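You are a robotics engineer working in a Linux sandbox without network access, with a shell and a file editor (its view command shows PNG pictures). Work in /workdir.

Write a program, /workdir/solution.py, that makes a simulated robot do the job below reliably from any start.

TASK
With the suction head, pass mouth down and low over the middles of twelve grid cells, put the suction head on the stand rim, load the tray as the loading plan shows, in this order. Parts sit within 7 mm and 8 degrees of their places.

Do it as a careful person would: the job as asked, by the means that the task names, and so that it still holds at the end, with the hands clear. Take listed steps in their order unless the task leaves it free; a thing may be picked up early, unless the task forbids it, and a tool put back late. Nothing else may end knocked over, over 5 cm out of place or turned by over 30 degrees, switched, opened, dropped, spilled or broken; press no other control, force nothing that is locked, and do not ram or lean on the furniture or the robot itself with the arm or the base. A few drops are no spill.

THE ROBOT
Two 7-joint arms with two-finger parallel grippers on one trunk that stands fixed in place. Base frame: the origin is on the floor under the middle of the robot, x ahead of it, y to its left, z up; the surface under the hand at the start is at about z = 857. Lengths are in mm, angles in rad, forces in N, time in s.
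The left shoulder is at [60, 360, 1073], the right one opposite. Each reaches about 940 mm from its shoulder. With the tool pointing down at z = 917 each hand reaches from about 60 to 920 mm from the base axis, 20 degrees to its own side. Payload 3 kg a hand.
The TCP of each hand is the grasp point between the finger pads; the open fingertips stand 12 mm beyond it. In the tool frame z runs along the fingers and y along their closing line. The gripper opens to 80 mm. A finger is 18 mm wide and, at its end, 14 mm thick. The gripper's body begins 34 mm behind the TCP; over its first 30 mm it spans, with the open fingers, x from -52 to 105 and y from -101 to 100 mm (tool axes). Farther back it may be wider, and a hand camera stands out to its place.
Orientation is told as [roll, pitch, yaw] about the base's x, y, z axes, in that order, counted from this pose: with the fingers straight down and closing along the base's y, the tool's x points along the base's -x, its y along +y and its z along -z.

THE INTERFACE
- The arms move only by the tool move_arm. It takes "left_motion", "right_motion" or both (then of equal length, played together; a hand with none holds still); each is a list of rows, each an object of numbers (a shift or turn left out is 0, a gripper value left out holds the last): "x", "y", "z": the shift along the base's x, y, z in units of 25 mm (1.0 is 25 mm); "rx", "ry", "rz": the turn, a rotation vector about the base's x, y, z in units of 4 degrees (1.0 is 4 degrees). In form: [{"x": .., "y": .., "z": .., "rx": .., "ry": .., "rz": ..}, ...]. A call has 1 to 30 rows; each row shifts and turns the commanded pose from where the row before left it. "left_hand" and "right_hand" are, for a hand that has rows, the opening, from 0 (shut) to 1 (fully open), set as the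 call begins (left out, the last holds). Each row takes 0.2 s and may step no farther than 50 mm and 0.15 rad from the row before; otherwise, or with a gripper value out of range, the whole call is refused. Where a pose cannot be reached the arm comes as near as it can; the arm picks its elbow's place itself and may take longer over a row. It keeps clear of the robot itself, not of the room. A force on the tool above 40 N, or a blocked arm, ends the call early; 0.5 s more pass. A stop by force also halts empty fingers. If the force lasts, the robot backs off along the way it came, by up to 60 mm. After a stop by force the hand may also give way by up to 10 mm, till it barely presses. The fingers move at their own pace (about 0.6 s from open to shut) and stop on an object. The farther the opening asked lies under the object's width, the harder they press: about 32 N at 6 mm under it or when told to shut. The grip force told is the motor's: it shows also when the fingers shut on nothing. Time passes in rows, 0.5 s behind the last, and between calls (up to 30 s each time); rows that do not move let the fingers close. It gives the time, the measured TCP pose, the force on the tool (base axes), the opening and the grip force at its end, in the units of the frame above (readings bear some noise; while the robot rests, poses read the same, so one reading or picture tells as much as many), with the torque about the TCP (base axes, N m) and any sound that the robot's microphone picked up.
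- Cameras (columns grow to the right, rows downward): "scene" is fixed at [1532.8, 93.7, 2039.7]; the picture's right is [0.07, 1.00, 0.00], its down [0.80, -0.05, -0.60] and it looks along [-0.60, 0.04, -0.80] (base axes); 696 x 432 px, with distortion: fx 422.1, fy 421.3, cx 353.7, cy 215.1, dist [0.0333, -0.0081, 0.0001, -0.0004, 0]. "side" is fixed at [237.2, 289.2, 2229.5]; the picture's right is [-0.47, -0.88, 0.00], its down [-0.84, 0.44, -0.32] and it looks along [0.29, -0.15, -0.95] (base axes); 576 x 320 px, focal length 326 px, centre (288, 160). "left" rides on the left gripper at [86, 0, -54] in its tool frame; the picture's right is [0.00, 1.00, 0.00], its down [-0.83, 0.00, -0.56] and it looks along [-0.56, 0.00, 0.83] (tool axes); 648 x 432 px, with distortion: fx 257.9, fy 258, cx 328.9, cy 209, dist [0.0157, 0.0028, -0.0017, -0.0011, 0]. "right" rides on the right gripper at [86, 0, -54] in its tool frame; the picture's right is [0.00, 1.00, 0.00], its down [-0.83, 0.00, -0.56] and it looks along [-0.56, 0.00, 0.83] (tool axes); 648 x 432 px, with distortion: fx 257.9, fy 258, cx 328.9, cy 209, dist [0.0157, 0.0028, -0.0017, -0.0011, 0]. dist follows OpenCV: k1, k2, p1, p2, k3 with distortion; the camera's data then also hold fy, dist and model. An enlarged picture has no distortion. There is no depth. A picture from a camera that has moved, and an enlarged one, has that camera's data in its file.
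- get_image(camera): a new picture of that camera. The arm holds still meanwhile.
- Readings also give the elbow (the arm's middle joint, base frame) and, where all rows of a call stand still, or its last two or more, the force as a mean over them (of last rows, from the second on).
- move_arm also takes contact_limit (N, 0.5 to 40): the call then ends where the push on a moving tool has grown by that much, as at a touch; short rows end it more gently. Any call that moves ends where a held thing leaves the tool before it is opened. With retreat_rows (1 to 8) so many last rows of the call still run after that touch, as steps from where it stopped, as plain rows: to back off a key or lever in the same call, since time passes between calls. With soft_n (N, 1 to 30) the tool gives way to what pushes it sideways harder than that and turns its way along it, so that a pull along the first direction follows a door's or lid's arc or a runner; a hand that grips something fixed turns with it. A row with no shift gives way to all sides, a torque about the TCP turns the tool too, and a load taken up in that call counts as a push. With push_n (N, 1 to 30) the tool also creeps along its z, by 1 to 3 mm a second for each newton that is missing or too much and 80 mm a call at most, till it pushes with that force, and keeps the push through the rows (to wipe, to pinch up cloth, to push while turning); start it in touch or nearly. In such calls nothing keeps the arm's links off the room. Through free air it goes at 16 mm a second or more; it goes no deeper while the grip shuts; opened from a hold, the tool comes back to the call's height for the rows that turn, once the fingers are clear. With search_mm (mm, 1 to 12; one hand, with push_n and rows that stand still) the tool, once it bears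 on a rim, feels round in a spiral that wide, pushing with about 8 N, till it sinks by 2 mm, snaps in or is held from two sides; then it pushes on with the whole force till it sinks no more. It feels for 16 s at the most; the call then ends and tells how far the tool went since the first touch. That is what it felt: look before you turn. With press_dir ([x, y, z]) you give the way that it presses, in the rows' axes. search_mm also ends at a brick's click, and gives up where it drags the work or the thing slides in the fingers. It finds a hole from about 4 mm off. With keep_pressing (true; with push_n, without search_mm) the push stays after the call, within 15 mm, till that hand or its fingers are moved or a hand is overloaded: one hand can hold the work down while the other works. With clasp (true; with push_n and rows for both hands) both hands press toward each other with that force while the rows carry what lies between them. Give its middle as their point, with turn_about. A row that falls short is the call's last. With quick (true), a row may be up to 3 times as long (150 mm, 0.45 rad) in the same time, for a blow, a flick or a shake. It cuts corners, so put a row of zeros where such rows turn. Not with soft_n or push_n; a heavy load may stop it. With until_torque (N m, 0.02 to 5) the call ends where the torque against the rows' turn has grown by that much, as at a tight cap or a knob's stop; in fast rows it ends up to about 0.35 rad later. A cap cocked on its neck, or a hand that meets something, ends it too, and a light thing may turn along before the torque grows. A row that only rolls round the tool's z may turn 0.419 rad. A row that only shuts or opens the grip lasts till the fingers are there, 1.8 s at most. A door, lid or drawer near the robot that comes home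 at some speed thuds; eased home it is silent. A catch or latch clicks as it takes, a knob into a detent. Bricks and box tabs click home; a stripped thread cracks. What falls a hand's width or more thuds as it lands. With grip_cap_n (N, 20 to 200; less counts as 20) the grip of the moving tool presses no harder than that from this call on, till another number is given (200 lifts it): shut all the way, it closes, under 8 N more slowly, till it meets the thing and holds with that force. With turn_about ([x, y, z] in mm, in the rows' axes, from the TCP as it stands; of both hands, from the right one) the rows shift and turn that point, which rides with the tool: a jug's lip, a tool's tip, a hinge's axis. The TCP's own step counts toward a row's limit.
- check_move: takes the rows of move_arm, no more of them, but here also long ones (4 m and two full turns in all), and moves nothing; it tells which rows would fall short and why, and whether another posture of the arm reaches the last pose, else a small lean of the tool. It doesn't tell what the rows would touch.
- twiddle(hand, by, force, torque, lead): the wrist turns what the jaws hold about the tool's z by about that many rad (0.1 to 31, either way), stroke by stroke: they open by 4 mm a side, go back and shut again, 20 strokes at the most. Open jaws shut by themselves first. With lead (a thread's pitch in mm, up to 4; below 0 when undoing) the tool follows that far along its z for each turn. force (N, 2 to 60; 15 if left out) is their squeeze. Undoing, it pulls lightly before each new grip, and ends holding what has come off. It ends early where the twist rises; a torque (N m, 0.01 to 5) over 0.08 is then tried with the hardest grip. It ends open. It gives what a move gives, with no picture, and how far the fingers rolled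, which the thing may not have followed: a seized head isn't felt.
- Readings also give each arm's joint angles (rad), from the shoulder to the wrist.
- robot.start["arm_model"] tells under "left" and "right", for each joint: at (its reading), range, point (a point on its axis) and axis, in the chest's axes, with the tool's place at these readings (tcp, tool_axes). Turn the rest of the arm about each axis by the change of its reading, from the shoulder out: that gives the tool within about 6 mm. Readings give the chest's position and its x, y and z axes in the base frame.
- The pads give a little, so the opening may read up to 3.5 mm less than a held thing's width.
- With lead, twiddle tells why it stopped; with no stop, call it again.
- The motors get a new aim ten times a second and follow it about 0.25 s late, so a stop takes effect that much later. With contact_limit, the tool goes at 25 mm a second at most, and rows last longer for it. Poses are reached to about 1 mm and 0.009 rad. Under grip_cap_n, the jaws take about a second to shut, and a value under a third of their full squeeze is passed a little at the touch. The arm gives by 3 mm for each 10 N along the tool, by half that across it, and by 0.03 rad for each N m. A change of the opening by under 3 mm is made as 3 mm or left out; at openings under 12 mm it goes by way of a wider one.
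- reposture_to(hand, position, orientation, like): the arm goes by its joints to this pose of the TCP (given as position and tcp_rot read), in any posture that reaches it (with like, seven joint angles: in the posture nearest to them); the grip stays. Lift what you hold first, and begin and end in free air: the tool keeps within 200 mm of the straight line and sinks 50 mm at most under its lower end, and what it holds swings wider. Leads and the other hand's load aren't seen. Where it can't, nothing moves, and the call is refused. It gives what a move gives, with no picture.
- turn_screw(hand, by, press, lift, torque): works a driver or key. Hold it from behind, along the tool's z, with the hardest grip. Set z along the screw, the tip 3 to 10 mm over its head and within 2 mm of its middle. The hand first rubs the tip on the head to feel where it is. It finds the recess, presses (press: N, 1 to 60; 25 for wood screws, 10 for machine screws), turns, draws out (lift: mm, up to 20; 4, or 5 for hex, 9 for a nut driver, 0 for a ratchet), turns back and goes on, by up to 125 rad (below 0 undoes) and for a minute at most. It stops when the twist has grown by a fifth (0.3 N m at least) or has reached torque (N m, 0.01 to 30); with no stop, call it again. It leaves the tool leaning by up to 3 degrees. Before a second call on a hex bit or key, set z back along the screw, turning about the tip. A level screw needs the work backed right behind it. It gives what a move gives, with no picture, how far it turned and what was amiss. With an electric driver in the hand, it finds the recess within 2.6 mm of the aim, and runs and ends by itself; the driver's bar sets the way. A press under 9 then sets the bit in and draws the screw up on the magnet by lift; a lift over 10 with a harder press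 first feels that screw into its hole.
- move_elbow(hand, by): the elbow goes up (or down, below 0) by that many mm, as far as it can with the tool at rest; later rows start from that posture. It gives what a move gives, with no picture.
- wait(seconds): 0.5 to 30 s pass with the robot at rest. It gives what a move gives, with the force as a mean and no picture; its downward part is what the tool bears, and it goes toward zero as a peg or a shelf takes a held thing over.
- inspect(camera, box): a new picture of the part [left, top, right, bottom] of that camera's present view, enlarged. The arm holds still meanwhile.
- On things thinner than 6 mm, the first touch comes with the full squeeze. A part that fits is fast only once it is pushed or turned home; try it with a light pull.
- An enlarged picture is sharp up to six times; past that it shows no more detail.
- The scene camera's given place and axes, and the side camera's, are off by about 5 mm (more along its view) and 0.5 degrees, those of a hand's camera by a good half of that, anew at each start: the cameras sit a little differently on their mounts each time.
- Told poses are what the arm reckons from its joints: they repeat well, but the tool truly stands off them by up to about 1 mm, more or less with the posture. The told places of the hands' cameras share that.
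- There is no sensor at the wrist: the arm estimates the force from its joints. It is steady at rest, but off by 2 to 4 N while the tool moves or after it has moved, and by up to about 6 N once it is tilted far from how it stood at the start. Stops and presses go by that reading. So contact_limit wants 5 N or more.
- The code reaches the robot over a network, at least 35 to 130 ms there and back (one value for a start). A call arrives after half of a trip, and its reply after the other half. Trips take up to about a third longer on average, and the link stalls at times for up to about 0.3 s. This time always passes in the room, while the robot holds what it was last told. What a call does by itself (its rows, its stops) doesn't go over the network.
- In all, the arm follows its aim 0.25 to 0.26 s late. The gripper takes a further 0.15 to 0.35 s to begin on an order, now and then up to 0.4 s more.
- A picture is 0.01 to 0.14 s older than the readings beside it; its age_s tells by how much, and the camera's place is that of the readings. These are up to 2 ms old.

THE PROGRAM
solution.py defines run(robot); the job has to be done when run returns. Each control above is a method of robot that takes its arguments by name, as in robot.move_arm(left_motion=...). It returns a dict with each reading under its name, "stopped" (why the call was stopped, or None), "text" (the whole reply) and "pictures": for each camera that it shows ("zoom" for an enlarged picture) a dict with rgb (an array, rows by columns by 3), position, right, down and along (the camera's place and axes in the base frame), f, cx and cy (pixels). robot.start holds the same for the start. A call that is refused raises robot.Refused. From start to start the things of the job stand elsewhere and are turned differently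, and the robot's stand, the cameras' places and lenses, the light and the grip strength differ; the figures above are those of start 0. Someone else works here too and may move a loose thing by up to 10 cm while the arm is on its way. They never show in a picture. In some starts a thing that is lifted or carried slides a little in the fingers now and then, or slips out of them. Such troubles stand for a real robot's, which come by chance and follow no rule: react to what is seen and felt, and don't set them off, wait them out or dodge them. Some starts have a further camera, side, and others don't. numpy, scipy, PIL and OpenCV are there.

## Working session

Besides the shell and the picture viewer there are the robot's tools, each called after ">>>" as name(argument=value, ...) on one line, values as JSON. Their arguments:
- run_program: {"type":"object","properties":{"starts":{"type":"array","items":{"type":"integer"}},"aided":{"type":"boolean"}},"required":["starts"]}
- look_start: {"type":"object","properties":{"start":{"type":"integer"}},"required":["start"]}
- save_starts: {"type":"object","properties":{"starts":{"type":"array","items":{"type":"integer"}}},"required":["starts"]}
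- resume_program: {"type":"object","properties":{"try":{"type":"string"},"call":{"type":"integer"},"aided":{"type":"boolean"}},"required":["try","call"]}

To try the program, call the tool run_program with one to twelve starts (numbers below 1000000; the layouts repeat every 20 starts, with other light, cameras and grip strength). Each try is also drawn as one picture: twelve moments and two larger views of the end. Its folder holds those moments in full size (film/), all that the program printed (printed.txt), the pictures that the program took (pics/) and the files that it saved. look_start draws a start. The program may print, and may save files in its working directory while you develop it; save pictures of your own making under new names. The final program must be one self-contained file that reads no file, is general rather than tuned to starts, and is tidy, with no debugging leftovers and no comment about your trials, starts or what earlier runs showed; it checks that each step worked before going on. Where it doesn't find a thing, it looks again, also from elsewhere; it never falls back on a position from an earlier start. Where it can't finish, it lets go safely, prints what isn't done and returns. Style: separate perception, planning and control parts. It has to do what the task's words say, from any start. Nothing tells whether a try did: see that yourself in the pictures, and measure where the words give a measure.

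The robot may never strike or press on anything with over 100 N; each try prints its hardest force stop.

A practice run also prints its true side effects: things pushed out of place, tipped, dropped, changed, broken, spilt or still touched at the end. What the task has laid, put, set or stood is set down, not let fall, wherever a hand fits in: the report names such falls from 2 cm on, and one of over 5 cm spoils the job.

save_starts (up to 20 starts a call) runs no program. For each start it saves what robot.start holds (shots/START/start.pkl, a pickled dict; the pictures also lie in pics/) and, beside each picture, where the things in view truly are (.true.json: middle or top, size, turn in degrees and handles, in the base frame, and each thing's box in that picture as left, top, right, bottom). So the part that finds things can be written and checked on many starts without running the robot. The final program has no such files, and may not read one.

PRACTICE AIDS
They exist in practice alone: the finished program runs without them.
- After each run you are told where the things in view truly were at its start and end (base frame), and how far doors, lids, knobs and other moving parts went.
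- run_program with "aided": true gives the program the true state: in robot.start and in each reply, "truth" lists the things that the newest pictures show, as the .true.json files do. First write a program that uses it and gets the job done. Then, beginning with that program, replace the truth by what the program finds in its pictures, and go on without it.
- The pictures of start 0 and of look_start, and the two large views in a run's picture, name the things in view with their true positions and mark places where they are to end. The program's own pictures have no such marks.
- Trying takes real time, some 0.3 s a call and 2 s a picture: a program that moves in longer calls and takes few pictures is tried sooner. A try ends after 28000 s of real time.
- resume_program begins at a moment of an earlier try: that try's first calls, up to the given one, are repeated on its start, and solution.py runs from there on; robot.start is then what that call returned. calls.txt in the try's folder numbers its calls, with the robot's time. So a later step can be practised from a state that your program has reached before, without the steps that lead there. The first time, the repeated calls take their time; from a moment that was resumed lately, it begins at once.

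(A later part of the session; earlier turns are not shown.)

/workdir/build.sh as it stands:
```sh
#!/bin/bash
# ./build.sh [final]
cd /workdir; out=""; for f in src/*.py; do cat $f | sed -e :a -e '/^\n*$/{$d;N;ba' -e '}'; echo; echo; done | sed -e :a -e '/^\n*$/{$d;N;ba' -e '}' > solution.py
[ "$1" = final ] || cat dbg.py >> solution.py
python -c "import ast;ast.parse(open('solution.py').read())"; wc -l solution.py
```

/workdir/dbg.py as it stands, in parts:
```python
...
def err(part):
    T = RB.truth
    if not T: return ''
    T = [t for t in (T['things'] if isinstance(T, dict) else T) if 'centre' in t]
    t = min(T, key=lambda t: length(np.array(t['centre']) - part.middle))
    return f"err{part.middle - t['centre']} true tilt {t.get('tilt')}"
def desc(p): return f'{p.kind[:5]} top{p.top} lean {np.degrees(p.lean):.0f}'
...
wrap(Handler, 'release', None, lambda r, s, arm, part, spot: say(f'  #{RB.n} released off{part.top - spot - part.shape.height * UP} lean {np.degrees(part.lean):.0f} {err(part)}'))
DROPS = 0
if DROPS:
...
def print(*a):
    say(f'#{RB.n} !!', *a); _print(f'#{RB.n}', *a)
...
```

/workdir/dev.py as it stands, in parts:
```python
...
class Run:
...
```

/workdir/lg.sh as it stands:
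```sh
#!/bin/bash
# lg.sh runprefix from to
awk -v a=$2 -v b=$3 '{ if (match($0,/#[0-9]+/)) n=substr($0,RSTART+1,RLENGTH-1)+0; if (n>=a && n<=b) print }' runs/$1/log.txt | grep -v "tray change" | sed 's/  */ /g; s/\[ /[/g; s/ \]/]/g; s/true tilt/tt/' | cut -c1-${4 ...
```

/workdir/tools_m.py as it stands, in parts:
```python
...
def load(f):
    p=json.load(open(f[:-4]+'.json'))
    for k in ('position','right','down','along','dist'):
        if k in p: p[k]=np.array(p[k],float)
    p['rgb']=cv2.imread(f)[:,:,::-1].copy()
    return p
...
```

```bash
cd /workdir; grep -h "STOP\|TEXT" runs/018*/log.txt | cut -c1-170 | sed 's/#[0-9]*//; s/row [0-9]*//' | sort | uniq -c | sort -rn | head; ./lg.sh 018_start18 190 212 170; echo; ./lg.sh 018_start18 322 345 170; echo;  ./lg.sh 018_start9 195 216 170; grep -c "^ok" m2.txt; grep -E "FAIL|\[no|rror" m2.txt | cut -c1-150
```

```text
      4    STOP stopped in  (left hand): the held thing left the tool; the commanded pose is now the measured one
      4    STOP stopped in  (left hand): the force on the tool changed by as much as was asked; the commanded pose now lies on the row's line
      2    STOP stopped in  (right hand): the force on the tool changed by as much as was asked; the commanded pose now lies on the row's lin
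 #191 review alumi top[798. 244.9 930.2] lean 0 err[-0.2 -0. 0.2] tt 0
 #194 hold 0.51 side -0.0 top[1.8 0.1 -1.7] s0.56 gap 34.6 foot[-2.9 445.2 54.7] lean 0 q3 -0.1 err[-0.6 -0.1 0.4] tt 0
 #194 SET at [417.1 -5.2 870.] tilt 0.51
 #195 STOP stopped in row 6 (left hand): the held thing left the tool; the commanded pose is now the measured one
#195 !! the aluminium blank slipped out
#205 find alumi [-237. 13. 229. 479.] lean 0.00: 
#205 find alumi [-237. 13. 229. 479.] lean 1.57: alumi top[732.8 205.7 901.] lean 89 s0.61
#205 t479 PICK left alumi top[732.8 205.7 901.] lean 89 tilt -0.45 swing 3.7 hold 1.14 cost 3.7
 #209 review alumi top[732.2 206. 900.8] lean 89 err[-0.4 -0. 0.1] tt 90
 #211 review alumi top[733.4 206.6 900.9] lean 89 err[0.8 0.6 0.6] tt 90

 #323 review brass top[536.9 382.5 930.] lean 1 err[0.1 0.8 -0.] tt 0
 #326 hold 0.49 side -0.6 top[1.8 -0. -1.6] s0.41 gap 34.6 foot[-262.2 583.3 53.8] lean 1 q3 0.4 err[0.8 0.7 0.4] tt 0
 #326 INSERT (0, 1) seat[-164.6 32.2 -45.]
 #327 STOP stopped in row 7 (left hand): the held thing left the tool; the commanded pose is now the measured one
#327 !! the brass blank slipped out
#337 find brass [-384. -134. 313. 563.] lean 0.00: brass top[540.5 297.3 933.1] lean 0 s0.63
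#337 t807 PICK left alumi top[861. 453.6 929.3] lean 0 tilt 1.00 swing 1.1 hold 1.00 cost 6.1
 #340 review alumi top[861.2 453.2 929.4] lean 0 err[-0.7 0.3 -0.6] tt 0
 #342 review alumi top[861. 453.3 929.2] lean 0 err[-0.9 0.4 -0.8] tt 0
 #345 hold 1.00 side 0.0 top[3.5 0.1 3.7] s0.48 gap 34.3 foot[39.2 593.3 69.] lean 0 q3 -0.4 err[-0.5 0.5 -1.3] tt 0
 #345 SET at [416.3 -5.8 870.6] tilt 1.00

 #196 review alumi top[840.7 503.1 928.8] lean 0 err[1.6 -0.9 -1.2] tt 0
 #199 hold 0.51 side -0.3 top[0.7 0. -1.5] s0.46 gap 34.5 foot[36.9 403.2 54.] lean 1 q3 0.1 err[1. -0.7 -0.8] tt 0
 #199 INSERT (1, 3) seat[-98.8 -95.8 -45.]
 #200 STOP stopped in row 6 (left hand): the held thing left the tool; the commanded pose is now the measured one
#200 !! the aluminium blank slipped out
#210 find alumi [-200. 50. 265. 515.] lean 0.00: alumi top[802.5 518. 928.7] lean 0 s0.58
#210 t500 PICK left alumi top[802.5 518. 928.7] lean 0 tilt 0.50 swing 0.0 hold 0.50 cost 0.0
 #213 review alumi top[802.2 517.8 928.7] lean 0 err[1.2 -1.2 -1.3] tt 0
 #215 review alumi top[802.5 518.4 929.2] lean 0 err[1.3 -0.7 -0.8] tt 0
62
FAIL 16 bra [-140.  603.] 2.4 [no hand gets a good gr] [no hand gets a good gr] [no hand gets a good gr] [no hand gets a good gr] [no hand gets a good
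FAIL 8 alu [ 78. 593.] 4.2 [no hand gets a good gr] [no hand gets a good gr] [no hand gets a good gr] [no hand gets a good gr] [no hand gets a good gr
FAIL 16 bra [ 67. 657.] 1.5 [no hand gets a good gr] [no hand gets a good gr] [no hand gets a good gr] [no hand gets a good gr] [no hand gets a good g
FAIL 0 bra [ 83. 602.] 1.9 [no hand gets a good gr] [no hand gets a good gr] [no hand gets a good gr] [no hand gets a good gr] [no hand gets a good gr
FAIL 16 bra [ 60. 614.] 1.5 [no hand gets a good gr] [no hand gets a good gr] [no hand gets a good gr] [no hand gets a good gr] [no hand gets a good g
FAIL 10 alu [ 79. 421.] 4.2 [no hand gets a good gr] [no hand gets a good gr] [no hand gets a good gr] [no hand gets a good gr] [no hand gets a good g
FAIL 8 bus [  91. -138.] 4.9 [no hand gets a good gr] [no hand gets a good gr] [no hand gets a good gr] [no hand gets a good gr] [no hand gets a good 
FAIL 12 alu [-28. 597.] 5.7 [no hand gets a good gr] [no hand gets a good gr] [no hand gets a good gr] [no hand gets a good gr] [no hand gets a good g
```

```bash
cd /workdir && cp -r src src_v2 && sed -i 's/^DROPS = 0/DROPS = 1/' dbg.py && ./build.sh
```

```text
1969 solution.py
```

>>> run_program(starts=[1,3,12], aided=true)

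```text
start 1: the simulator could not run this start; take another

start 3: the program ran to its end; ended at 2315 s after 762 calls; force stops 0; side effects: none; picture: runs/019_start3/film.png
truly, at the start (base frame, mm): suction head middle [789.0, -189.0, 890.0], turned -104.0 degrees; steel cell grid middle [802.0, 51.0, 817.0], turned -90.0 degrees; stand rim top [850.0, -222.0, 860.0], turned -90.0 degrees; aluminium blank middle [594.0, 594.0, 900.0], turned 108.0 degrees; aluminium blank middle [827.0, 450.0, 900.0], turned -123.0 degrees; aluminium blank middle [534.0, 454.0, 903.0], turned 136.0 degrees; aluminium blank middle [898.0, 484.0, 900.0], turned 151.0 degrees; aluminium blank middle [825.0, 562.0, 900.0], turned -77.0 degrees; aluminium blank middle [754.0, 387.0, 900.0], turned -174.0 degrees; brass blank middle [711.0, 653.0, 900.0], turned 22.0 degrees; brass blank middle [805.0, 636.0, 900.0], turned -142.0 degrees; machined bush middle [438.0, -558.0, 899.0], turned 40.0 degrees; machined bush middle [515.0, -626.0, 902.0], turned -88.0 degrees; machined bush middle [529.0, -553.0, 899.0], turned 38.0 degrees; vent button middle [789.0, -189.0, 922.0], slid to -0.0 (shut 0.0, open 3.0); square cover plate middle [522.0, -335.0, 871.0], turned -89.0 degrees
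truly, at the end (base frame, mm): suction head middle [789.0, -189.0, 890.0], turned -104.0 degrees; steel cell grid middle [802.0, 51.0, 817.0], turned -90.0 degrees; stand rim top [850.0, -222.0, 860.0], turned -90.0 degrees; aluminium blank middle [594.0, 594.0, 900.0], turned 108.0 degrees; aluminium blank middle [704.0, -47.0, 825.0], turned 129.0 degrees; aluminium blank middle [637.0, -47.0, 825.0], turned -150.0 degrees; aluminium blank middle [635.0, 18.0, 825.0], turned 152.0 degrees; aluminium blank middle [699.0, 21.0, 829.0], turned 37.0 degrees; aluminium blank middle [771.0, -47.0, 825.0], turned 154.0 degrees; brass blank middle [636.0, 82.0, 825.0], turned -149.0 degrees; brass blank middle [706.0, 80.0, 825.0], turned 29.0 degrees; machined bush middle [834.0, 19.0, 824.0], turned -175.0 degrees; machined bush middle [515.0, -626.0, 902.0], turned -88.0 degrees; machined bush middle [833.0, -46.0, 824.0], turned 120.0 degrees; square cover plate middle [491.0, 432.0, 871.0], turned -96.0 degrees; blank carrier middle [670.0, 495.0, 876.0], turned -90.0 degrees
truly, parts that move: vent button slides from 0 (shut) to 3 (open) mm: -0 at the start, -0 to -0 on the way, -0 at the end; sliding carrier plate slides from 0 (shut) to 240 (open) mm: 0 at the start, 0 to 0 on the way, 0 at the end; gauge carriage slides from 0 (shut) to 85 (open) mm: 0 at the start, 0 to 0 on the way, 0 at the end; gauge power key slides from 0 (shut) to 2 (open) mm: -0 at the start, -0 to -0 on the way, -0 at the end; abrasive disc turns from 0 (shut) to 360 (open) degrees: 0 at the start, 0 to 0 on the way, 0 at the end; gauge plunger slides from 0 (shut) to 25 (open) mm: -0 at the start, -0 to -0 on the way, -0 at the end
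#63 the bush slipped out
#102 the bush slipped out
#141 the aluminium blank slipped out
#224 the aluminium blank slipped out
#289 the brass blank slipped out
#330 the brass blank slipped out
#369 the bush slipped out
#411 the aluminium blank slipped out
#446 the aluminium blank is not where it was
#459 the aluminium blank is not where it was
#468 no hand gets a good grip on the aluminium blank
#472 the aluminium blank is not where it was
#485 the aluminium blank is not where it was
#514 the aluminium blank is not where it was
#532 the aluminium blank is not where it was
#545 the aluminium blank is not where it was
#572 the aluminium blank is not where it was
#585 the aluminium blank is not where it was
#598 the aluminium blank is not where it was
#612 the aluminium blank is not where it was
#641 the aluminium blank is not where it was
#660 the aluminium blank is not where it was
#675 the aluminium blank is not where it was
#691 the aluminium blank is not where it was
#704 the aluminium blank is not where it was
#746 no clear way for the left hand
#748 no clear way for the left hand
#750 no clear way for the left hand
#752 no clear way for the left hand
#754 no clear way for the left hand
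#756 no clear way for the left hand
#758 no clear way for the left hand
#760 no clear way for the left hand
#762 not done: aluminium blank in row 2, column 3; aluminium blank in row 3, column 3; bush in row 5, column 4

start 12: the program ran to its end; ended at 1017 s after 364 calls; force stops 0; side effects: none; picture: runs/019_start12/film.png
truly, at the start (base frame, mm): suction head middle [661.0, -149.0, 890.0], turned 148.0 degrees; steel cell grid middle [802.0, 101.0, 817.0], turned -90.0 degrees; stand rim top [850.0, -172.0, 860.0], turned -90.0 degrees; aluminium blank middle [727.0, 683.0, 900.0], turned -178.0 degrees; aluminium blank middle [467.0, 662.0, 900.0], turned -78.0 degrees; aluminium blank middle [754.0, 623.0, 900.0], turned -34.0 degrees; aluminium blank middle [620.0, 644.0, 900.0], turned 88.0 degrees; aluminium blank middle [833.0, 520.0, 900.0], turned -56.0 degrees; aluminium blank middle [857.0, 674.0, 900.0], turned 55.0 degrees; brass blank middle [639.0, 430.0, 900.0], turned -85.0 degrees; brass blank middle [824.0, 599.0, 900.0], turned 72.0 degrees; machined bush middle [357.0, -559.0, 899.0], turned 99.0 degrees; machined bush middle [467.0, -555.0, 899.0], turned -174.0 degrees; machined bush middle [613.0, -585.0, 902.0], turned -91.0 degrees; vent button middle [661.0, -149.0, 922.0], slid to -0.0 (shut 0.0, open 3.0); square cover plate middle [522.0, -285.0, 871.0], turned -89.0 degrees
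truly, at the end (base frame, mm): suction head middle [661.0, -149.0, 890.0], turned 148.0 degrees; steel cell grid middle [802.0, 101.0, 817.0], turned -90.0 degrees; stand rim top [850.0, -172.0, 860.0], turned -90.0 degrees; aluminium blank middle [727.0, 683.0, 900.0], turned -178.0 degrees; aluminium blank middle [467.0, 662.0, 900.0], turned -78.0 degrees; aluminium blank middle [754.0, 623.0, 900.0], turned -34.0 degrees; aluminium blank middle [636.0, 69.0, 825.0], turned 123.0 degrees; aluminium blank middle [771.0, 67.0, 825.0], turned 169.0 degrees; aluminium blank middle [857.0, 674.0, 900.0], turned 55.0 degrees; brass blank middle [704.0, 131.0, 825.0], turned -112.0 degrees; brass blank middle [639.0, 132.0, 825.0], turned 43.0 degrees; machined bush middle [833.0, 69.0, 824.0], turned 180.0 degrees; machined bush middle [901.0, 3.0, 824.0], turned -81.0 degrees; machined bush middle [833.0, 4.0, 824.0], turned -24.0 degrees; square cover plate middle [517.0, 585.0, 871.0], turned -93.0 degrees; red-ringed short bush middle [613.0, -650.0, 902.0], turned -91.0 degrees
truly, parts that move: vent button slides from 0 (shut) to 3 (open) mm: -0 at the start, -0 to -0 on the way, -0 at the end; sliding carrier plate slides from 0 (shut) to 240 (open) mm: 0 at the start, 0 to 0 on the way, 0 at the end; gauge carriage slides from 0 (shut) to 85 (open) mm: 0 at the start, 0 to 0 on the way, 0 at the end; gauge plunger slides from 0 (shut) to 25 (open) mm: -0 at the start, -0 to -0 on the way, -0 at the end; gauge power key slides from 0 (shut) to 2 (open) mm: -0 at the start, -0 to -0 on the way, -0 at the end; abrasive disc turns from 0 (shut) to 360 (open) degrees: 0 at the start, 0 to 0 on the way, 0 at the end
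#63 the bush slipped out
#104 the bush slipped out
#143 the aluminium blank slipped out
#176 the aluminium blank is not where it was
#196 the aluminium blank slipped out
#235 the aluminium blank slipped out
#278 the brass blank slipped out
#294 the aluminium blank is not where it was
#303 no hand gets a good grip on the aluminium blank
#303 no hand gets a good grip on the aluminium blank
#303 no hand gets a good grip on the aluminium blank
#321 no hand gets a good grip on the aluminium blank
#321 no hand gets a good grip on the aluminium blank
#321 no hand gets a good grip on the aluminium blank
#321 no hand gets a good grip on the aluminium blank
#321 no hand gets a good grip on the aluminium blank
#321 no hand gets a good grip on the aluminium blank
#321 no hand gets a good grip on the aluminium blank
#321 no hand gets a good grip on the aluminium blank
#321 no hand gets a good grip on the aluminium blank
#321 no hand gets a good grip on the aluminium blank
#321 no hand gets a good grip on the aluminium blank
#321 no hand gets a good grip on the aluminium blank
#321 no hand gets a good grip on the aluminium blank
#321 no hand gets a good grip on the aluminium blank
#321 no hand gets a good grip on the aluminium blank
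#321 no hand gets a good grip on the aluminium blank
#321 no hand gets a good grip on the aluminium blank
#321 no hand gets a good grip on the aluminium blank
#321 no hand gets a good grip on the aluminium blank
#321 no hand gets a good grip on the aluminium blank
#321 no hand gets a good grip on the aluminium blank
#321 no hand gets a good grip on the aluminium blank
#321 no hand gets a good grip on the aluminium blank
#321 no hand gets a good grip on the aluminium blank
#321 no hand gets a good grip on the aluminium blank
#321 no hand gets a good grip on the aluminium blank
#321 no hand gets a good grip on the aluminium blank
#321 no hand gets a good grip on the aluminium blank
#321 no hand gets a good grip on the aluminium blank
#321 no hand gets a good grip on the aluminium blank
#321 no hand gets a good grip on the aluminium blank
#321 no hand gets a good grip on the aluminium blank
#334 the bush slipped out
#364 not done: aluminium blank in row 1, column 4; aluminium blank in row 2, column 3; aluminium blank in row 2, column 4; aluminium blank in row 3, column 4
```

```bash
cd /workdir; grep -v "tray change\|hold \|review\|INSERT\|: $\|STOP" runs/019_start3/log.txt | sed 's/  */ /g; s/\[ /[/g; s/ \]/]/g; s/true tilt/tt/' | awk '{ if (match($0,/#[0-9]+/)) n=substr($0,RSTART+1,RLENGTH-1)+0; if (n<=490) print }' | cut -c1-150
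```

```text
#7 cal left [-3.7 -0.6 -5.3 -1.1 -1.3 -0.3] tray [802.7 50.4 841.2 2.1 0.4 1.4 -0.5 1.3]
plan 01br 02al 03al 11br 12al 13al 22al 23al 32bu 33bu 43bu
#23 find brass [-440 130 290 700] lean 0.00: brass top[805.9 637.2 930.4] lean 0 s0.59; alumi top[540.1 454.3 931.7] lean 10 s0.55; brass top[711.8 65
#31 cal right [-0.6 -4.1 -0.7 -0.5 0.9 0.7] tray [803.3 48.7 839.7 -0.1 0.1 1.5 -1.2 1.5]
#44 find bush [-540 10 -820 -540] lean 0.00: ringe top[585.5 -688.8 929.] lean 0 s0.45; bush top[515.9 -626.2 929.2] lean 0 s0.44; bush top[438.6 -558
#52 find sucti [-270 130 -330 -110] lean 0.00: sucti top[789.9 -189.2 918.7] lean 0 s0.55
#63 TEST DROP at [-200.1 -268.2 108.6]
#63 !! the bush slipped out
#73 find bush [-325. -75. -394. -144.] lean 0.00: bush top[558.4 -231.4 916.] lean 0 s0.43
 #90 released off[0.1 0.2 0.] lean 0 err[1. -0.7 -0.9] tt 0
#102 TEST DROP at [-225.2 -253.1 108.2]
#102 !! the bush slipped out
#112 find bush [-349. -99. -379. -129.] lean 0.00: bush top[539.7 -237.1 915.6] lean 0 s0.42
 #130 released off[0. -0.2 -0.] lean 0 err[1.1 1.2 1.1] tt 0
#141 TEST DROP at [-68.1 147.6 84.9]
#141 !! the aluminium blank slipped out
#151 find alumi [-193. 57. 23. 273.] lean 1.57: alumi top[734.8 68.5 819.6] lean 92 s0.34; alumi top[613.1 87.8 825.7] lean 82 s0.34; alumi top[666.8 
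#151 find alumi [-193. 57. 23. 273.] lean 1.00: alumi top[760.2 52.7 848.7] lean 59 s0.25; alumi top[615.2 96.6 873.] lean 75 s0.24
 #155 remeasure alumi top[734.4 66.9 821.5] lean 92 s0.15 err[-75.6 11.1 -3.5] tt None
 #155 EXAMINE alumi top[734.4 66.9 821.5] lean 92 s0.15 err[-75.6 11.1 -3.5] tt None
 #159 remeasure alumi top[608.5 90.5 824.9] lean 84 s0.07 err[-64.6 105.8 22.] tt 0
 #159 EXAMINE alumi top[608.5 90.5 824.9] lean 84 s0.07 err[-64.6 105.8 22.] tt 0
 #163 remeasure alumi top[666.4 160.1 814.8] lean 98 s0.24 err[-85.3 -58.5 -33.] tt 77
 #163 EXAMINE alumi top[666.4 160.1 814.8] lean 98 s0.24 err[-85.3 -58.5 -33.] tt 77
#171 find alumi [-303. 167. -87. 383.] lean 0.00: alumi top[823.7 -16.5 899.3] lean 11 s0.23
#171 find alumi [-303. 167. -87. 383.] lean 1.57: alumi top[727.3 250.5 846.4] lean 101 s0.39; alumi top[858.1 6.4 832.8] lean 84 s0.30; alumi top[798
#171 find alumi [-303. 167. -87. 383.] lean 0.50: alumi top[838.9 -23. 887.5] lean 23 s0.26; alumi top[770.7 -23.4 914.] lean 22 s0.25
#171 find alumi [-303. 167. -87. 383.] lean 1.00: alumi top[760.5 -6.3 845.7] lean 69 s0.26; alumi top[868.9 9. 835.5] lean 77 s0.26; alumi top[714. -
 #175 remeasure alumi top[726.9 250.9 846.7] lean 101 s0.50 err[0.6 1.7 0.5] tt 77
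 #175 EXAMINE alumi top[726.9 250.9 846.7] lean 101 s0.50 err[0.6 1.7 0.5] tt 77
 #177 untwist left from [1.5 0.8 -1.5 1.7 0.6 1.4 -1.8]
 to [0.6 0.2 -0.3 1.7 -0.1 1.3 -1.4] off 1
 #186 SET at [417.8 -15.6 871.1] tilt -0.45
 #195 released off[1.6 -0.9 -0.3] lean 0 err[2.2 -0.4 0.8] tt 0
 #212 released off[-0.1 -0.1 0.1] lean 0 err[0.2 1.5 0.9] tt 0
#224 TEST DROP at [-301.2 76.8 111.6]
#224 !! the aluminium blank slipped out
 #234 untwist left from [1.4 0.4 -1.2 1.8 0.4 1. -3.4]
 to [0.3 0.2 0.2 1.8 -0. 1. -3.1] off 0
#237 find alumi [-426. -176. -48. 202.] lean 0.00: alumi top[620.6 29.1 888.7] lean 10 s0.25; alumi top[622.1 144.2 868.] lean 18 s0.20
#237 find alumi [-426. -176. -48. 202.] lean 1.57: alumi top[554.5 163.2 849.6] lean 86 s0.41; alumi top[516.1 230.4 843.5] lean 88 s0.28; alumi top[6
#237 find alumi [-426. -176. -48. 202.] lean 0.50: alumi top[620.5 28.9 888.7] lean 11 s0.25
 #239 untwist left from [-0.4 0.4 1. 1.6 -0.5 1.3 -1.4]
 to [0.6 0.3 -0.2 1.6 -0.2 1.2 -1.6] off 0
 #244 remeasure alumi top[554.5 163.6 850.3] lean 86 s0.52 err[0.6 1.1 0.1] tt 86
 #244 EXAMINE alumi top[554.5 163.6 850.3] lean 86 s0.52 err[0.6 1.1 0.1] tt 86
 #252 SET at [417.7 -16. 870.9] tilt 1.10
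 #261 released off[0. 0.2 -0.2] lean 0 err[-0.3 0.3 0.7] tt 0
 #278 released off[0.9 -0.2 0.1] lean 0 err[0.6 1.2 1.1] tt 0
#289 TEST DROP at [-139.3 225. 105.3]
#289 !! the brass blank slipped out
#299 find brass [-264. -14. 100. 350.] lean 0.00: brass top[658.6 331.5 919.6] lean 0 s0.57
 #317 released off[-0.7 -0.6 -0.] lean 0 err[0.3 0.3 0.9] tt 0
 #318 untwist left from [1.7 -0.2 -1.6 2. -0.2 0.9 -3.]
 to [0.5 0. -0.4 2. -0. 0.9 -3.1] off 0
#330 TEST DROP at [-199.5 114.4 71.2]
#330 !! the brass blank slipped out
#340 find brass [-324. -74. -11. 239.] lean 0.00: brass top[604.6 230.2 890.1] lean 12 s0.50; alumi top[691.2 45.9 897.8] lean 12 s0.26; alumi top[691
 #357 released off[3. -1. -0.] lean 1 err[0.7 1.4 1.1] tt 0
#369 TEST DROP at [-22.7 -155.5 69.3]
#369 !! the bush slipped out
 #372 untwist right from [-0.7 0.2 1.1 1.9 -0.2 1. -3.]
 to [0.1 0.1 0.2 1.9 -0. 0.9 -3.1] off 1
#382 find bush [-148. 102. -283. -33.] lean 0.00: bush top[732. -126.5 887.2] lean 9 s0.35
 #400 released off[1.2 0.1 0.] lean 0 err[1. 0.8 0.6] tt 0
#411 TEST DROP at [-68.1 175.8 89.]
#411 !! the aluminium blank slipped out
#421 find alumi [-193. 57. 51. 301.] lean 1.57: alumi top[731.7 255.3 846.] lean 100 s0.43; alumi top[667.4 135.8 823.5] lean 101 s0.36; alumi top[756
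 #441 refind failed alumi top[703.5 19.2 856.1] lean 0 s0.00
 #446 remeasure alumi top[705.2 20.8 865.6] lean 9 s0.08 err[8.9 -3.7 6.9] tt 32
 #446 EXAMINE alumi top[705.2 20.8 865.6] lean 9 s0.08 err[8.9 -3.7 6.9] tt 32
#446 !! the aluminium blank is not where it was
#454 find alumi [-224. 26. -156. 94.] lean 0.00: alumi top[634.5 22. 913.5] lean 4 s0.34; alumi top[770.6 -53.5 913.3] lean 8 s0.30; alumi top[701.6 -
 #458 refind failed alumi top[770.6 -53.5 913.3] lean 8 s0.10
#459 !! the aluminium blank is not where it was
#468 find alumi [-156. 94. -224. 26.] lean 0.00: alumi top[773.8 -53.1 913.9] lean 6 s0.25; alumi top[650.8 -53.7 914.] lean 14 s0.24; alumi top[875.9
#468 find alumi [-156. 94. -224. 26.] lean 1.57: alumi top[733.9 29.8 804.9] lean 81 s0.41; alumi top[739.2 5.5 842.3] lean 92 s0.29; alumi top[882.1 
#468 find alumi [-156. 94. -224. 26.] lean 0.50: alumi top[688.3 28.9 854.7] lean 30 s0.42; alumi top[759.8 -29.2 903.6] lean 22 s0.26; alumi top[654.
#468 !! no hand gets a good grip on the aluminium blank
 #471 refind failed alumi top[701.6 -33.6 913.4] lean 12 s0.12
#472 !! the aluminium blank is not where it was
#481 find alumi [-225. 25. -215. 35.] lean 0.00: alumi top[636.1 -37.3 910.6] lean 10 s0.28; alumi top[699.7 -44. 892.5] lean 8 s0.27; alumi top[817.6
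 #484 refind failed alumi top[636.1 -37.3 910.6] lean 10 s0.17
#485 !! the aluminium blank is not where it was
 #487 untwist right from [2.4 -0.4 -1.9 1.8 -0.5 1. -2.9]
 to [0.3 0.1 0. 1.8 -0. 1. -3.1] off 0
```

```bash
cd /workdir && ./lg.sh 019_start3 421 446 190; ./lg.sh 019_start3 738 762 150 | head -12; echo; grep -v "tray change\|INSERT\|: $\|no hand" runs/019_start12/log.txt | sed 's/  */ /g; s/\[ /[/g; s/ \]/]/g; s/true tilt/tt/' | awk '{ if (match($0,/#[0-9]+/)) n=substr($0,RSTART+1,RLENGTH-1)+0; if (n>=143 && n<=196 || n>=235&&n<=252 || n>=278 && n<=304) print }' | cut -c1-190
```

```text
#421 find alumi [-193. 57. 51. 301.] lean 0.00: 
#421 find alumi [-193. 57. 51. 301.] lean 1.57: alumi top[731.7 255.3 846.] lean 100 s0.43; alumi top[667.4 135.8 823.5] lean 101 s0.36; alumi top[756.1 177. 820.] lean 99 s0.30
#421 t1133 PICK left alumi top[731.7 255.3 846.] lean 100 tilt -0.45 swing 4.3 hold 0.92 cost 21.3
 #425 review alumi top[730.9 254.8 846.1] lean 100 err[0.3 0.4 -0.5] tt 79
 #427 review alumi top[730.8 256.4 846.2] lean 101 err[0.6 2. 0.] tt 79
 #431 hold 0.89 side -0.0 top[3.9 0. -2.7] s0.11 gap 36.3 foot[-44.9 197.2 19.1] lean 77 q3 -0.8 err[1.3 -7.1 -1.4] tt 78
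 #431 INSERT (1, 2) seat[-98.5 -30.8 -45.]
 #434 hold 0.90 side 0.0 top[-5.5 -1.5 1.4] s0.33 gap 36.3 foot[-136.2 -68.2 16.2] lean 0 q3 -0.0 err[-5. 5.8 -5.2] tt 14
 #436 STOP stopped in row 5 (left hand): the force on the tool changed by as much as was asked; the commanded pose now lies on the row's line
 #437 hold 0.90 side 0.1 top[-5.1 -1.3 1.8] s0.44 gap 36.3 foot[-97.7 -30.4 -41.8] lean 0 q3 -0.0 err[-4.2 5.3 -4.7] tt 14
 #441 refind failed alumi top[703.5 19.2 856.1] lean 0 s0.00
 #446 remeasure alumi top[705.2 20.8 865.6] lean 9 s0.08 err[8.9 -3.7 6.9] tt 32
 #446 EXAMINE alumi top[705.2 20.8 865.6] lean 9 s0.08 err[8.9 -3.7 6.9] tt 32
#446 !! the aluminium blank is not where it was
 #740 hold 0.64 side 0.8 top[1.2 0.6 -1.8] s0.34 gap 34.7 foot[-165.8 32.8 -41.] lean 1 q3 -0.1 err[0.6 0.5 -0.2] tt 1
 #744 released off[-0.7 0.5 -0.] lean 0 err[1.2 0.8 0.8] tt 0
#744 t2284 PICK right bush top[515.9 -626.2 929.2] lean 0 tilt 0.60 swing 0.0 hold 0.60 cost 2.7
 #745 TEXT left hand out of reach, approached as far as the arm can: row 8 (row 8: joint 5, 6 at its end (1 is at the shoulder); short by 41.0 mm and 
 #746 TEXT left hand out of reach, approached as far as the arm can: row 2 (row 2: joint 5, 6 at its end (1 is at the shoulder); short by 9.0 mm and 0
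#746 !! no clear way for the left hand
#746 t2290 PICK right bush top[515.9 -626.2 929.2] lean 0 tilt 0.60 swing 1.0 hold 0.60 cost 2.9
 #747 TEXT left hand out of reach, approached as far as the arm can: row 1 (row 1: joint 5, 6 at its end (1 is at the shoulder); short by 5.0 mm and 0
 #748 TEXT left hand out of reach, approached as far as the arm can: row 2 (row 2: joint 5, 6 at its end (1 is at the shoulder); short by 11.0 mm and 
#748 !! no clear way for the left hand
#748 t2293 PICK right bush top[515.9 -626.2 929.2] lean 0 tilt 0.60 swing 1.9 hold 0.60 cost 3.4
 #749 TEXT left hand out of reach, approached as far as the arm can: row 1 (row 1: joint 5, 6 at its end (1 is at the shoulder); short by 7.0 mm and 0

#143 TEST DROP at [-79.7 106.8 68.5]
#143 !! the aluminium blank slipped out
#153 find alumi [-204. 46. -18. 232.] lean 0.00: alumi top[723.5 278.3 890.6] lean 10 s0.54; alumi top[640.3 80.7 866.8] lean 12 s0.23; alumi top[641.9 93.5 897.7] lean 11 s0.20; alumi top[8
#153 t440 PICK left alumi top[723.5 278.3 890.6] lean 10 tilt 0.35 swing 1.7 hold 0.52 cost 0.7
 #156 review alumi top[723.3 278.1 890.6] lean 10 err[0.3 -1. 0.1] tt 10
 #158 review alumi top[723.4 278.8 890.6] lean 11 err[0.5 -0.8 0.1] tt 10
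 #161 hold 0.54 side -0.1 top[1.5 -0.1 -1.4] s0.53 gap 34.2 foot[-79. 173.2 7.1] lean 11 q3 0.1 err[0.3 -1.3 -0.8] tt 10
 #163 hold 0.54 side 0.3 top[1.7 0.1 -1.6] s0.48 gap 34.2 foot[-76.9 -11.4 11.1] lean 0 q3 0.5 err[0.4 -1.4 -0.3] tt 0
 #166 hold 0.53 side 0.1 top[2. 0.1 -1.6] s0.53 gap 34.2 foot[-31.6 -30.6 -40.6] lean 0 q3 0.4 err[0.6 -1.7 -0.6] tt 0
 #170 released off[-0.3 -0.8 0.1] lean 0 err[-0.2 -0.5 0.1] tt 0
#170 t501 PICK left alumi top[754.3 621.3 929.7] lean 0 tilt 0.50 swing 0.8 hold 0.50 cost 0.7
 #173 review alumi top[754.1 621.7 929.7] lean 0 err[0.1 -1.4 -0.3] tt 0
 #175 refind failed alumi top[857.8 673.3 929.4] lean 0 s0.08
#176 !! the aluminium blank is not where it was
#185 find alumi [-71. 179. 451. 701.] lean 0.00: alumi top[857.8 673.4 929.3] lean 0 s0.64
#185 t532 PICK left alumi top[620.3 642.5 929.2] lean 0 tilt 0.50 swing 0.0 hold 0.50 cost 0.2
 #188 review alumi top[620.5 642.3 929.2] lean 0 err[0.5 -1.7 -0.8] tt 0
 #190 review alumi top[620.5 642.7 929.6] lean 1 err[0.2 -1.3 -0.4] tt 0
 #193 hold 0.51 side -0.2 top[1.1 0.2 -1.4] s0.30 gap 34.2 foot[-183.2 544.1 54.] lean 1 q3 0.4 err[0.5 -0.5 -1.] tt 0
#196 TEST DROP at [-388.2 274.8 112.2]
#196 !! the aluminium blank slipped out
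#235 TEST DROP at [-391.9 125.1 112.1]
#235 !! the aluminium blank slipped out
#245 find alumi [-517. -267. -0. 250.] lean 0.00: alumi top[409.1 278.2 929.1] lean 0 s0.60
#245 t674 PICK right alumi top[409.1 278.2 929.1] lean 0 tilt 0.50 swing -0.0 hold 0.50 cost 0.0
 #249 review alumi top[408.4 279.5 929.2] lean 0 err[-0.7 0.4 -0.8] tt 0
 #251 review alumi top[408.6 279.5 929.3] lean 0 err[-0.5 0.3 -0.7] tt 0
#278 TEST DROP at [-243.7 55.6 69.]
#278 !! the brass blank slipped out
 #280 untwist left from [2.4 -0.3 -1.9 1.8 -0.4 1. -2.9]
 to [0.3 0.1 0.1 1.8 -0. 1. -3.1] off 0
#290 find brass [-369. -119. -70. 180.] lean 0.00: brass top[548.9 207.5 892.1] lean 0 s0.47; alumi top[628.9 76.9 906.7] lean 12 s0.35; alumi top[628.2 29.9 892.6] lean 11 s0.26; alumi top[
#290 t786 PICK left alumi top[628.9 76.9 906.7] lean 12 tilt 0.65 swing -0.3 hold 0.44 cost 0.9
 #293 refind failed alumi top[628.9 76.9 906.7] lean 12 s0.21
#294 !! the aluminium blank is not where it was
#303 find alumi [-294. -44. -152. 98.] lean 0.00: alumi top[641.5 63.2 892.2] lean 11 s0.25; alumi top[756.2 3.1 854.5] lean 16 s0.23; alumi top[703.2 82.2 860.7] lean 19 s0.21; alumi top[75
#303 find alumi [-294. -44. -152. 98.] lean 1.57: alumi top[666.8 12.6 817.] lean 94 s0.43; alumi top[692. 97.6 825.3] lean 80 s0.37; alumi top[714.9 32.1 831.8] lean 95 s0.35; alumi top[757
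#303 t826 PICK right brass top[548.9 207.5 892.1] lean 0 tilt 0.50 swing 0.0 hold 0.50 cost 0.2
```

```bash
cd /workdir && python - <<'E'
from dev import *
R=Run('019_start3'); np.set_printoptions(precision=2)
for n,r in R.V.items():
    if n>700 and r['arm']=='left': print(n,np.array(r['q']),r['elbow'])
Q=np.array([r['q'] for d in glob.glob('runs/01[689]*/views.pkl') for r in pickle.load(open(d,'rb'))])
print(np.percentile(Q,[0,1,5,50,95,99,100],axis=0))
print(np.sort(abs(Q[:,4]))[-60:])
E
./lg.sh 019_start3 704 745 150 | grep -v "find\|review"; grep -h TEXT runs/01[689]*/log.txt | cut -c1-120 | awk '{$1="";print}' | sed 's/row [0-9]*//g' | cut -c1-90 | sort | uniq -c | sort -rn | head
```

```text
729 [ 0.07  0.94 -0.52  0.99 -0.19  1.52 -1.19] [358.9, 380.2, 1202.0]
731 [ 0.08  0.91 -0.55  1.22 -0.19  1.31 -1.17] [356.1, 380.0, 1211.0]
734 [ 0.08  0.94 -0.53  1.   -0.18  1.52 -1.19] [360.0, 377.9, 1201.9]
737 [ 0.32  0.44 -0.16  2.07 -1.74 -0.38 -1.83] [261.9, 306.1, 1324.1]
740 [ 0.27  0.64 -0.05  1.91 -1.64 -0.33 -1.91] [306.9, 297.0, 1278.1]
744 [ 0.48  0.53 -0.29  1.84 -1.96 -0.46 -1.49] [272.9, 275.9, 1304.8]
[[-1.31 -0.96 -2.15  0.43 -2.12 -0.46 -3.64]
 [-1.07 -0.56 -1.07  0.87 -1.49 -0.13 -3.51]
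 [-0.68 -0.41 -0.68  0.91 -1.16  0.01 -3.32]
 [ 0.16  0.49  0.1   1.9  -0.33  0.41 -2.75]
 [ 0.96  1.13  0.73  2.61  0.88  1.26 -0.54]
 [ 1.43  1.31  0.89  2.69  0.96  1.64  0.68]
 [ 2.63  1.54  1.15  2.72  1.03  1.85  1.34]]
[1.22 1.22 1.22 1.22 1.22 1.22 1.23 1.23 1.24 1.24 1.24 1.25 1.25 1.27 1.27 1.27 1.27 1.28 1.28 1.29 1.3  1.3  1.31 1.31 1.32 1.32 1.32 1.33 1.33 1.34 1.34 1.34 1.35 1.36 1.36 1.37 1.4  1.4  1.4
 1.41 1.42 1.47 1.47 1.47 1.48 1.49 1.5  1.53 1.53 1.54 1.64 1.66 1.68 1.7  1.74 1.96 1.97 1.99 2.01 2.12]
#704 !! the aluminium blank is not where it was
 #717 remeasure alumi top[637.2 -71.9 901.1] lean 26 s0.23 err[0.7 -11.9 49.] tt 0
 #717 EXAMINE alumi top[637.2 -71.9 901.1] lean 26 s0.23 err[0.7 -11.9 49.] tt 0
 #721 remeasure alumi top[755.7 -45.7 908.4] lean 16 s0.20 err[-7.1 0.2 54.6] tt 0
 #721 EXAMINE alumi top[755.7 -45.7 908.4] lean 16 s0.20 err[-7.1 0.2 54.6] tt 0
 #725 remeasure alumi top[634.2 -53.7 915.7] lean 8 s0.19 err[-1. -3.2 60.9] tt 0
 #725 EXAMINE alumi top[634.2 -53.7 915.7] lean 8 s0.19 err[-1. -3.2 60.9] tt 0
#725 t2241 PICK left brass top[711.8 654.6 930.] lean 0 tilt 0.65 swing 1.8 hold 0.65 cost 5.0
 #734 hold 0.64 side -0.7 top[1.1 -0.4 -1.7] s0.46 gap 34.7 foot[-61.9 569.6 88.4] lean 1 q3 -0.5 err[0.6 0.8 0.5] tt 0
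 #734 INSERT (0, 1) seat[-164.6 32.2 -45.]
 #737 hold 0.64 side 0.7 top[1.4 0.1 -1.6] s0.46 gap 34.7 foot[-200.5 67. 11.2] lean 1 q3 -0.2 err[0.5 1.2 0.3] tt 1
 #740 hold 0.64 side 0.8 top[1.2 0.6 -1.8] s0.34 gap 34.7 foot[-165.8 32.8 -41.] lean 1 q3 -0.1 err[0.6 0.5 -0.2] tt 1
 #744 released off[-0.7 0.5 -0.] lean 0 err[1.2 0.8 0.8] tt 0
#744 t2284 PICK right bush top[515.9 -626.2 929.2] lean 0 tilt 0.60 swing 0.0 hold 0.60 cost 2.7
 #745 TEXT left hand out of reach, approached as far as the arm can: row 8 (row 8: joint 5, 6 at its end (1 is at the shoulder); short by 41.0 mm and 
     18  TEXT left hand out of reach, approached as far as the arm can:  (: joint 5, 6 at its end 
```

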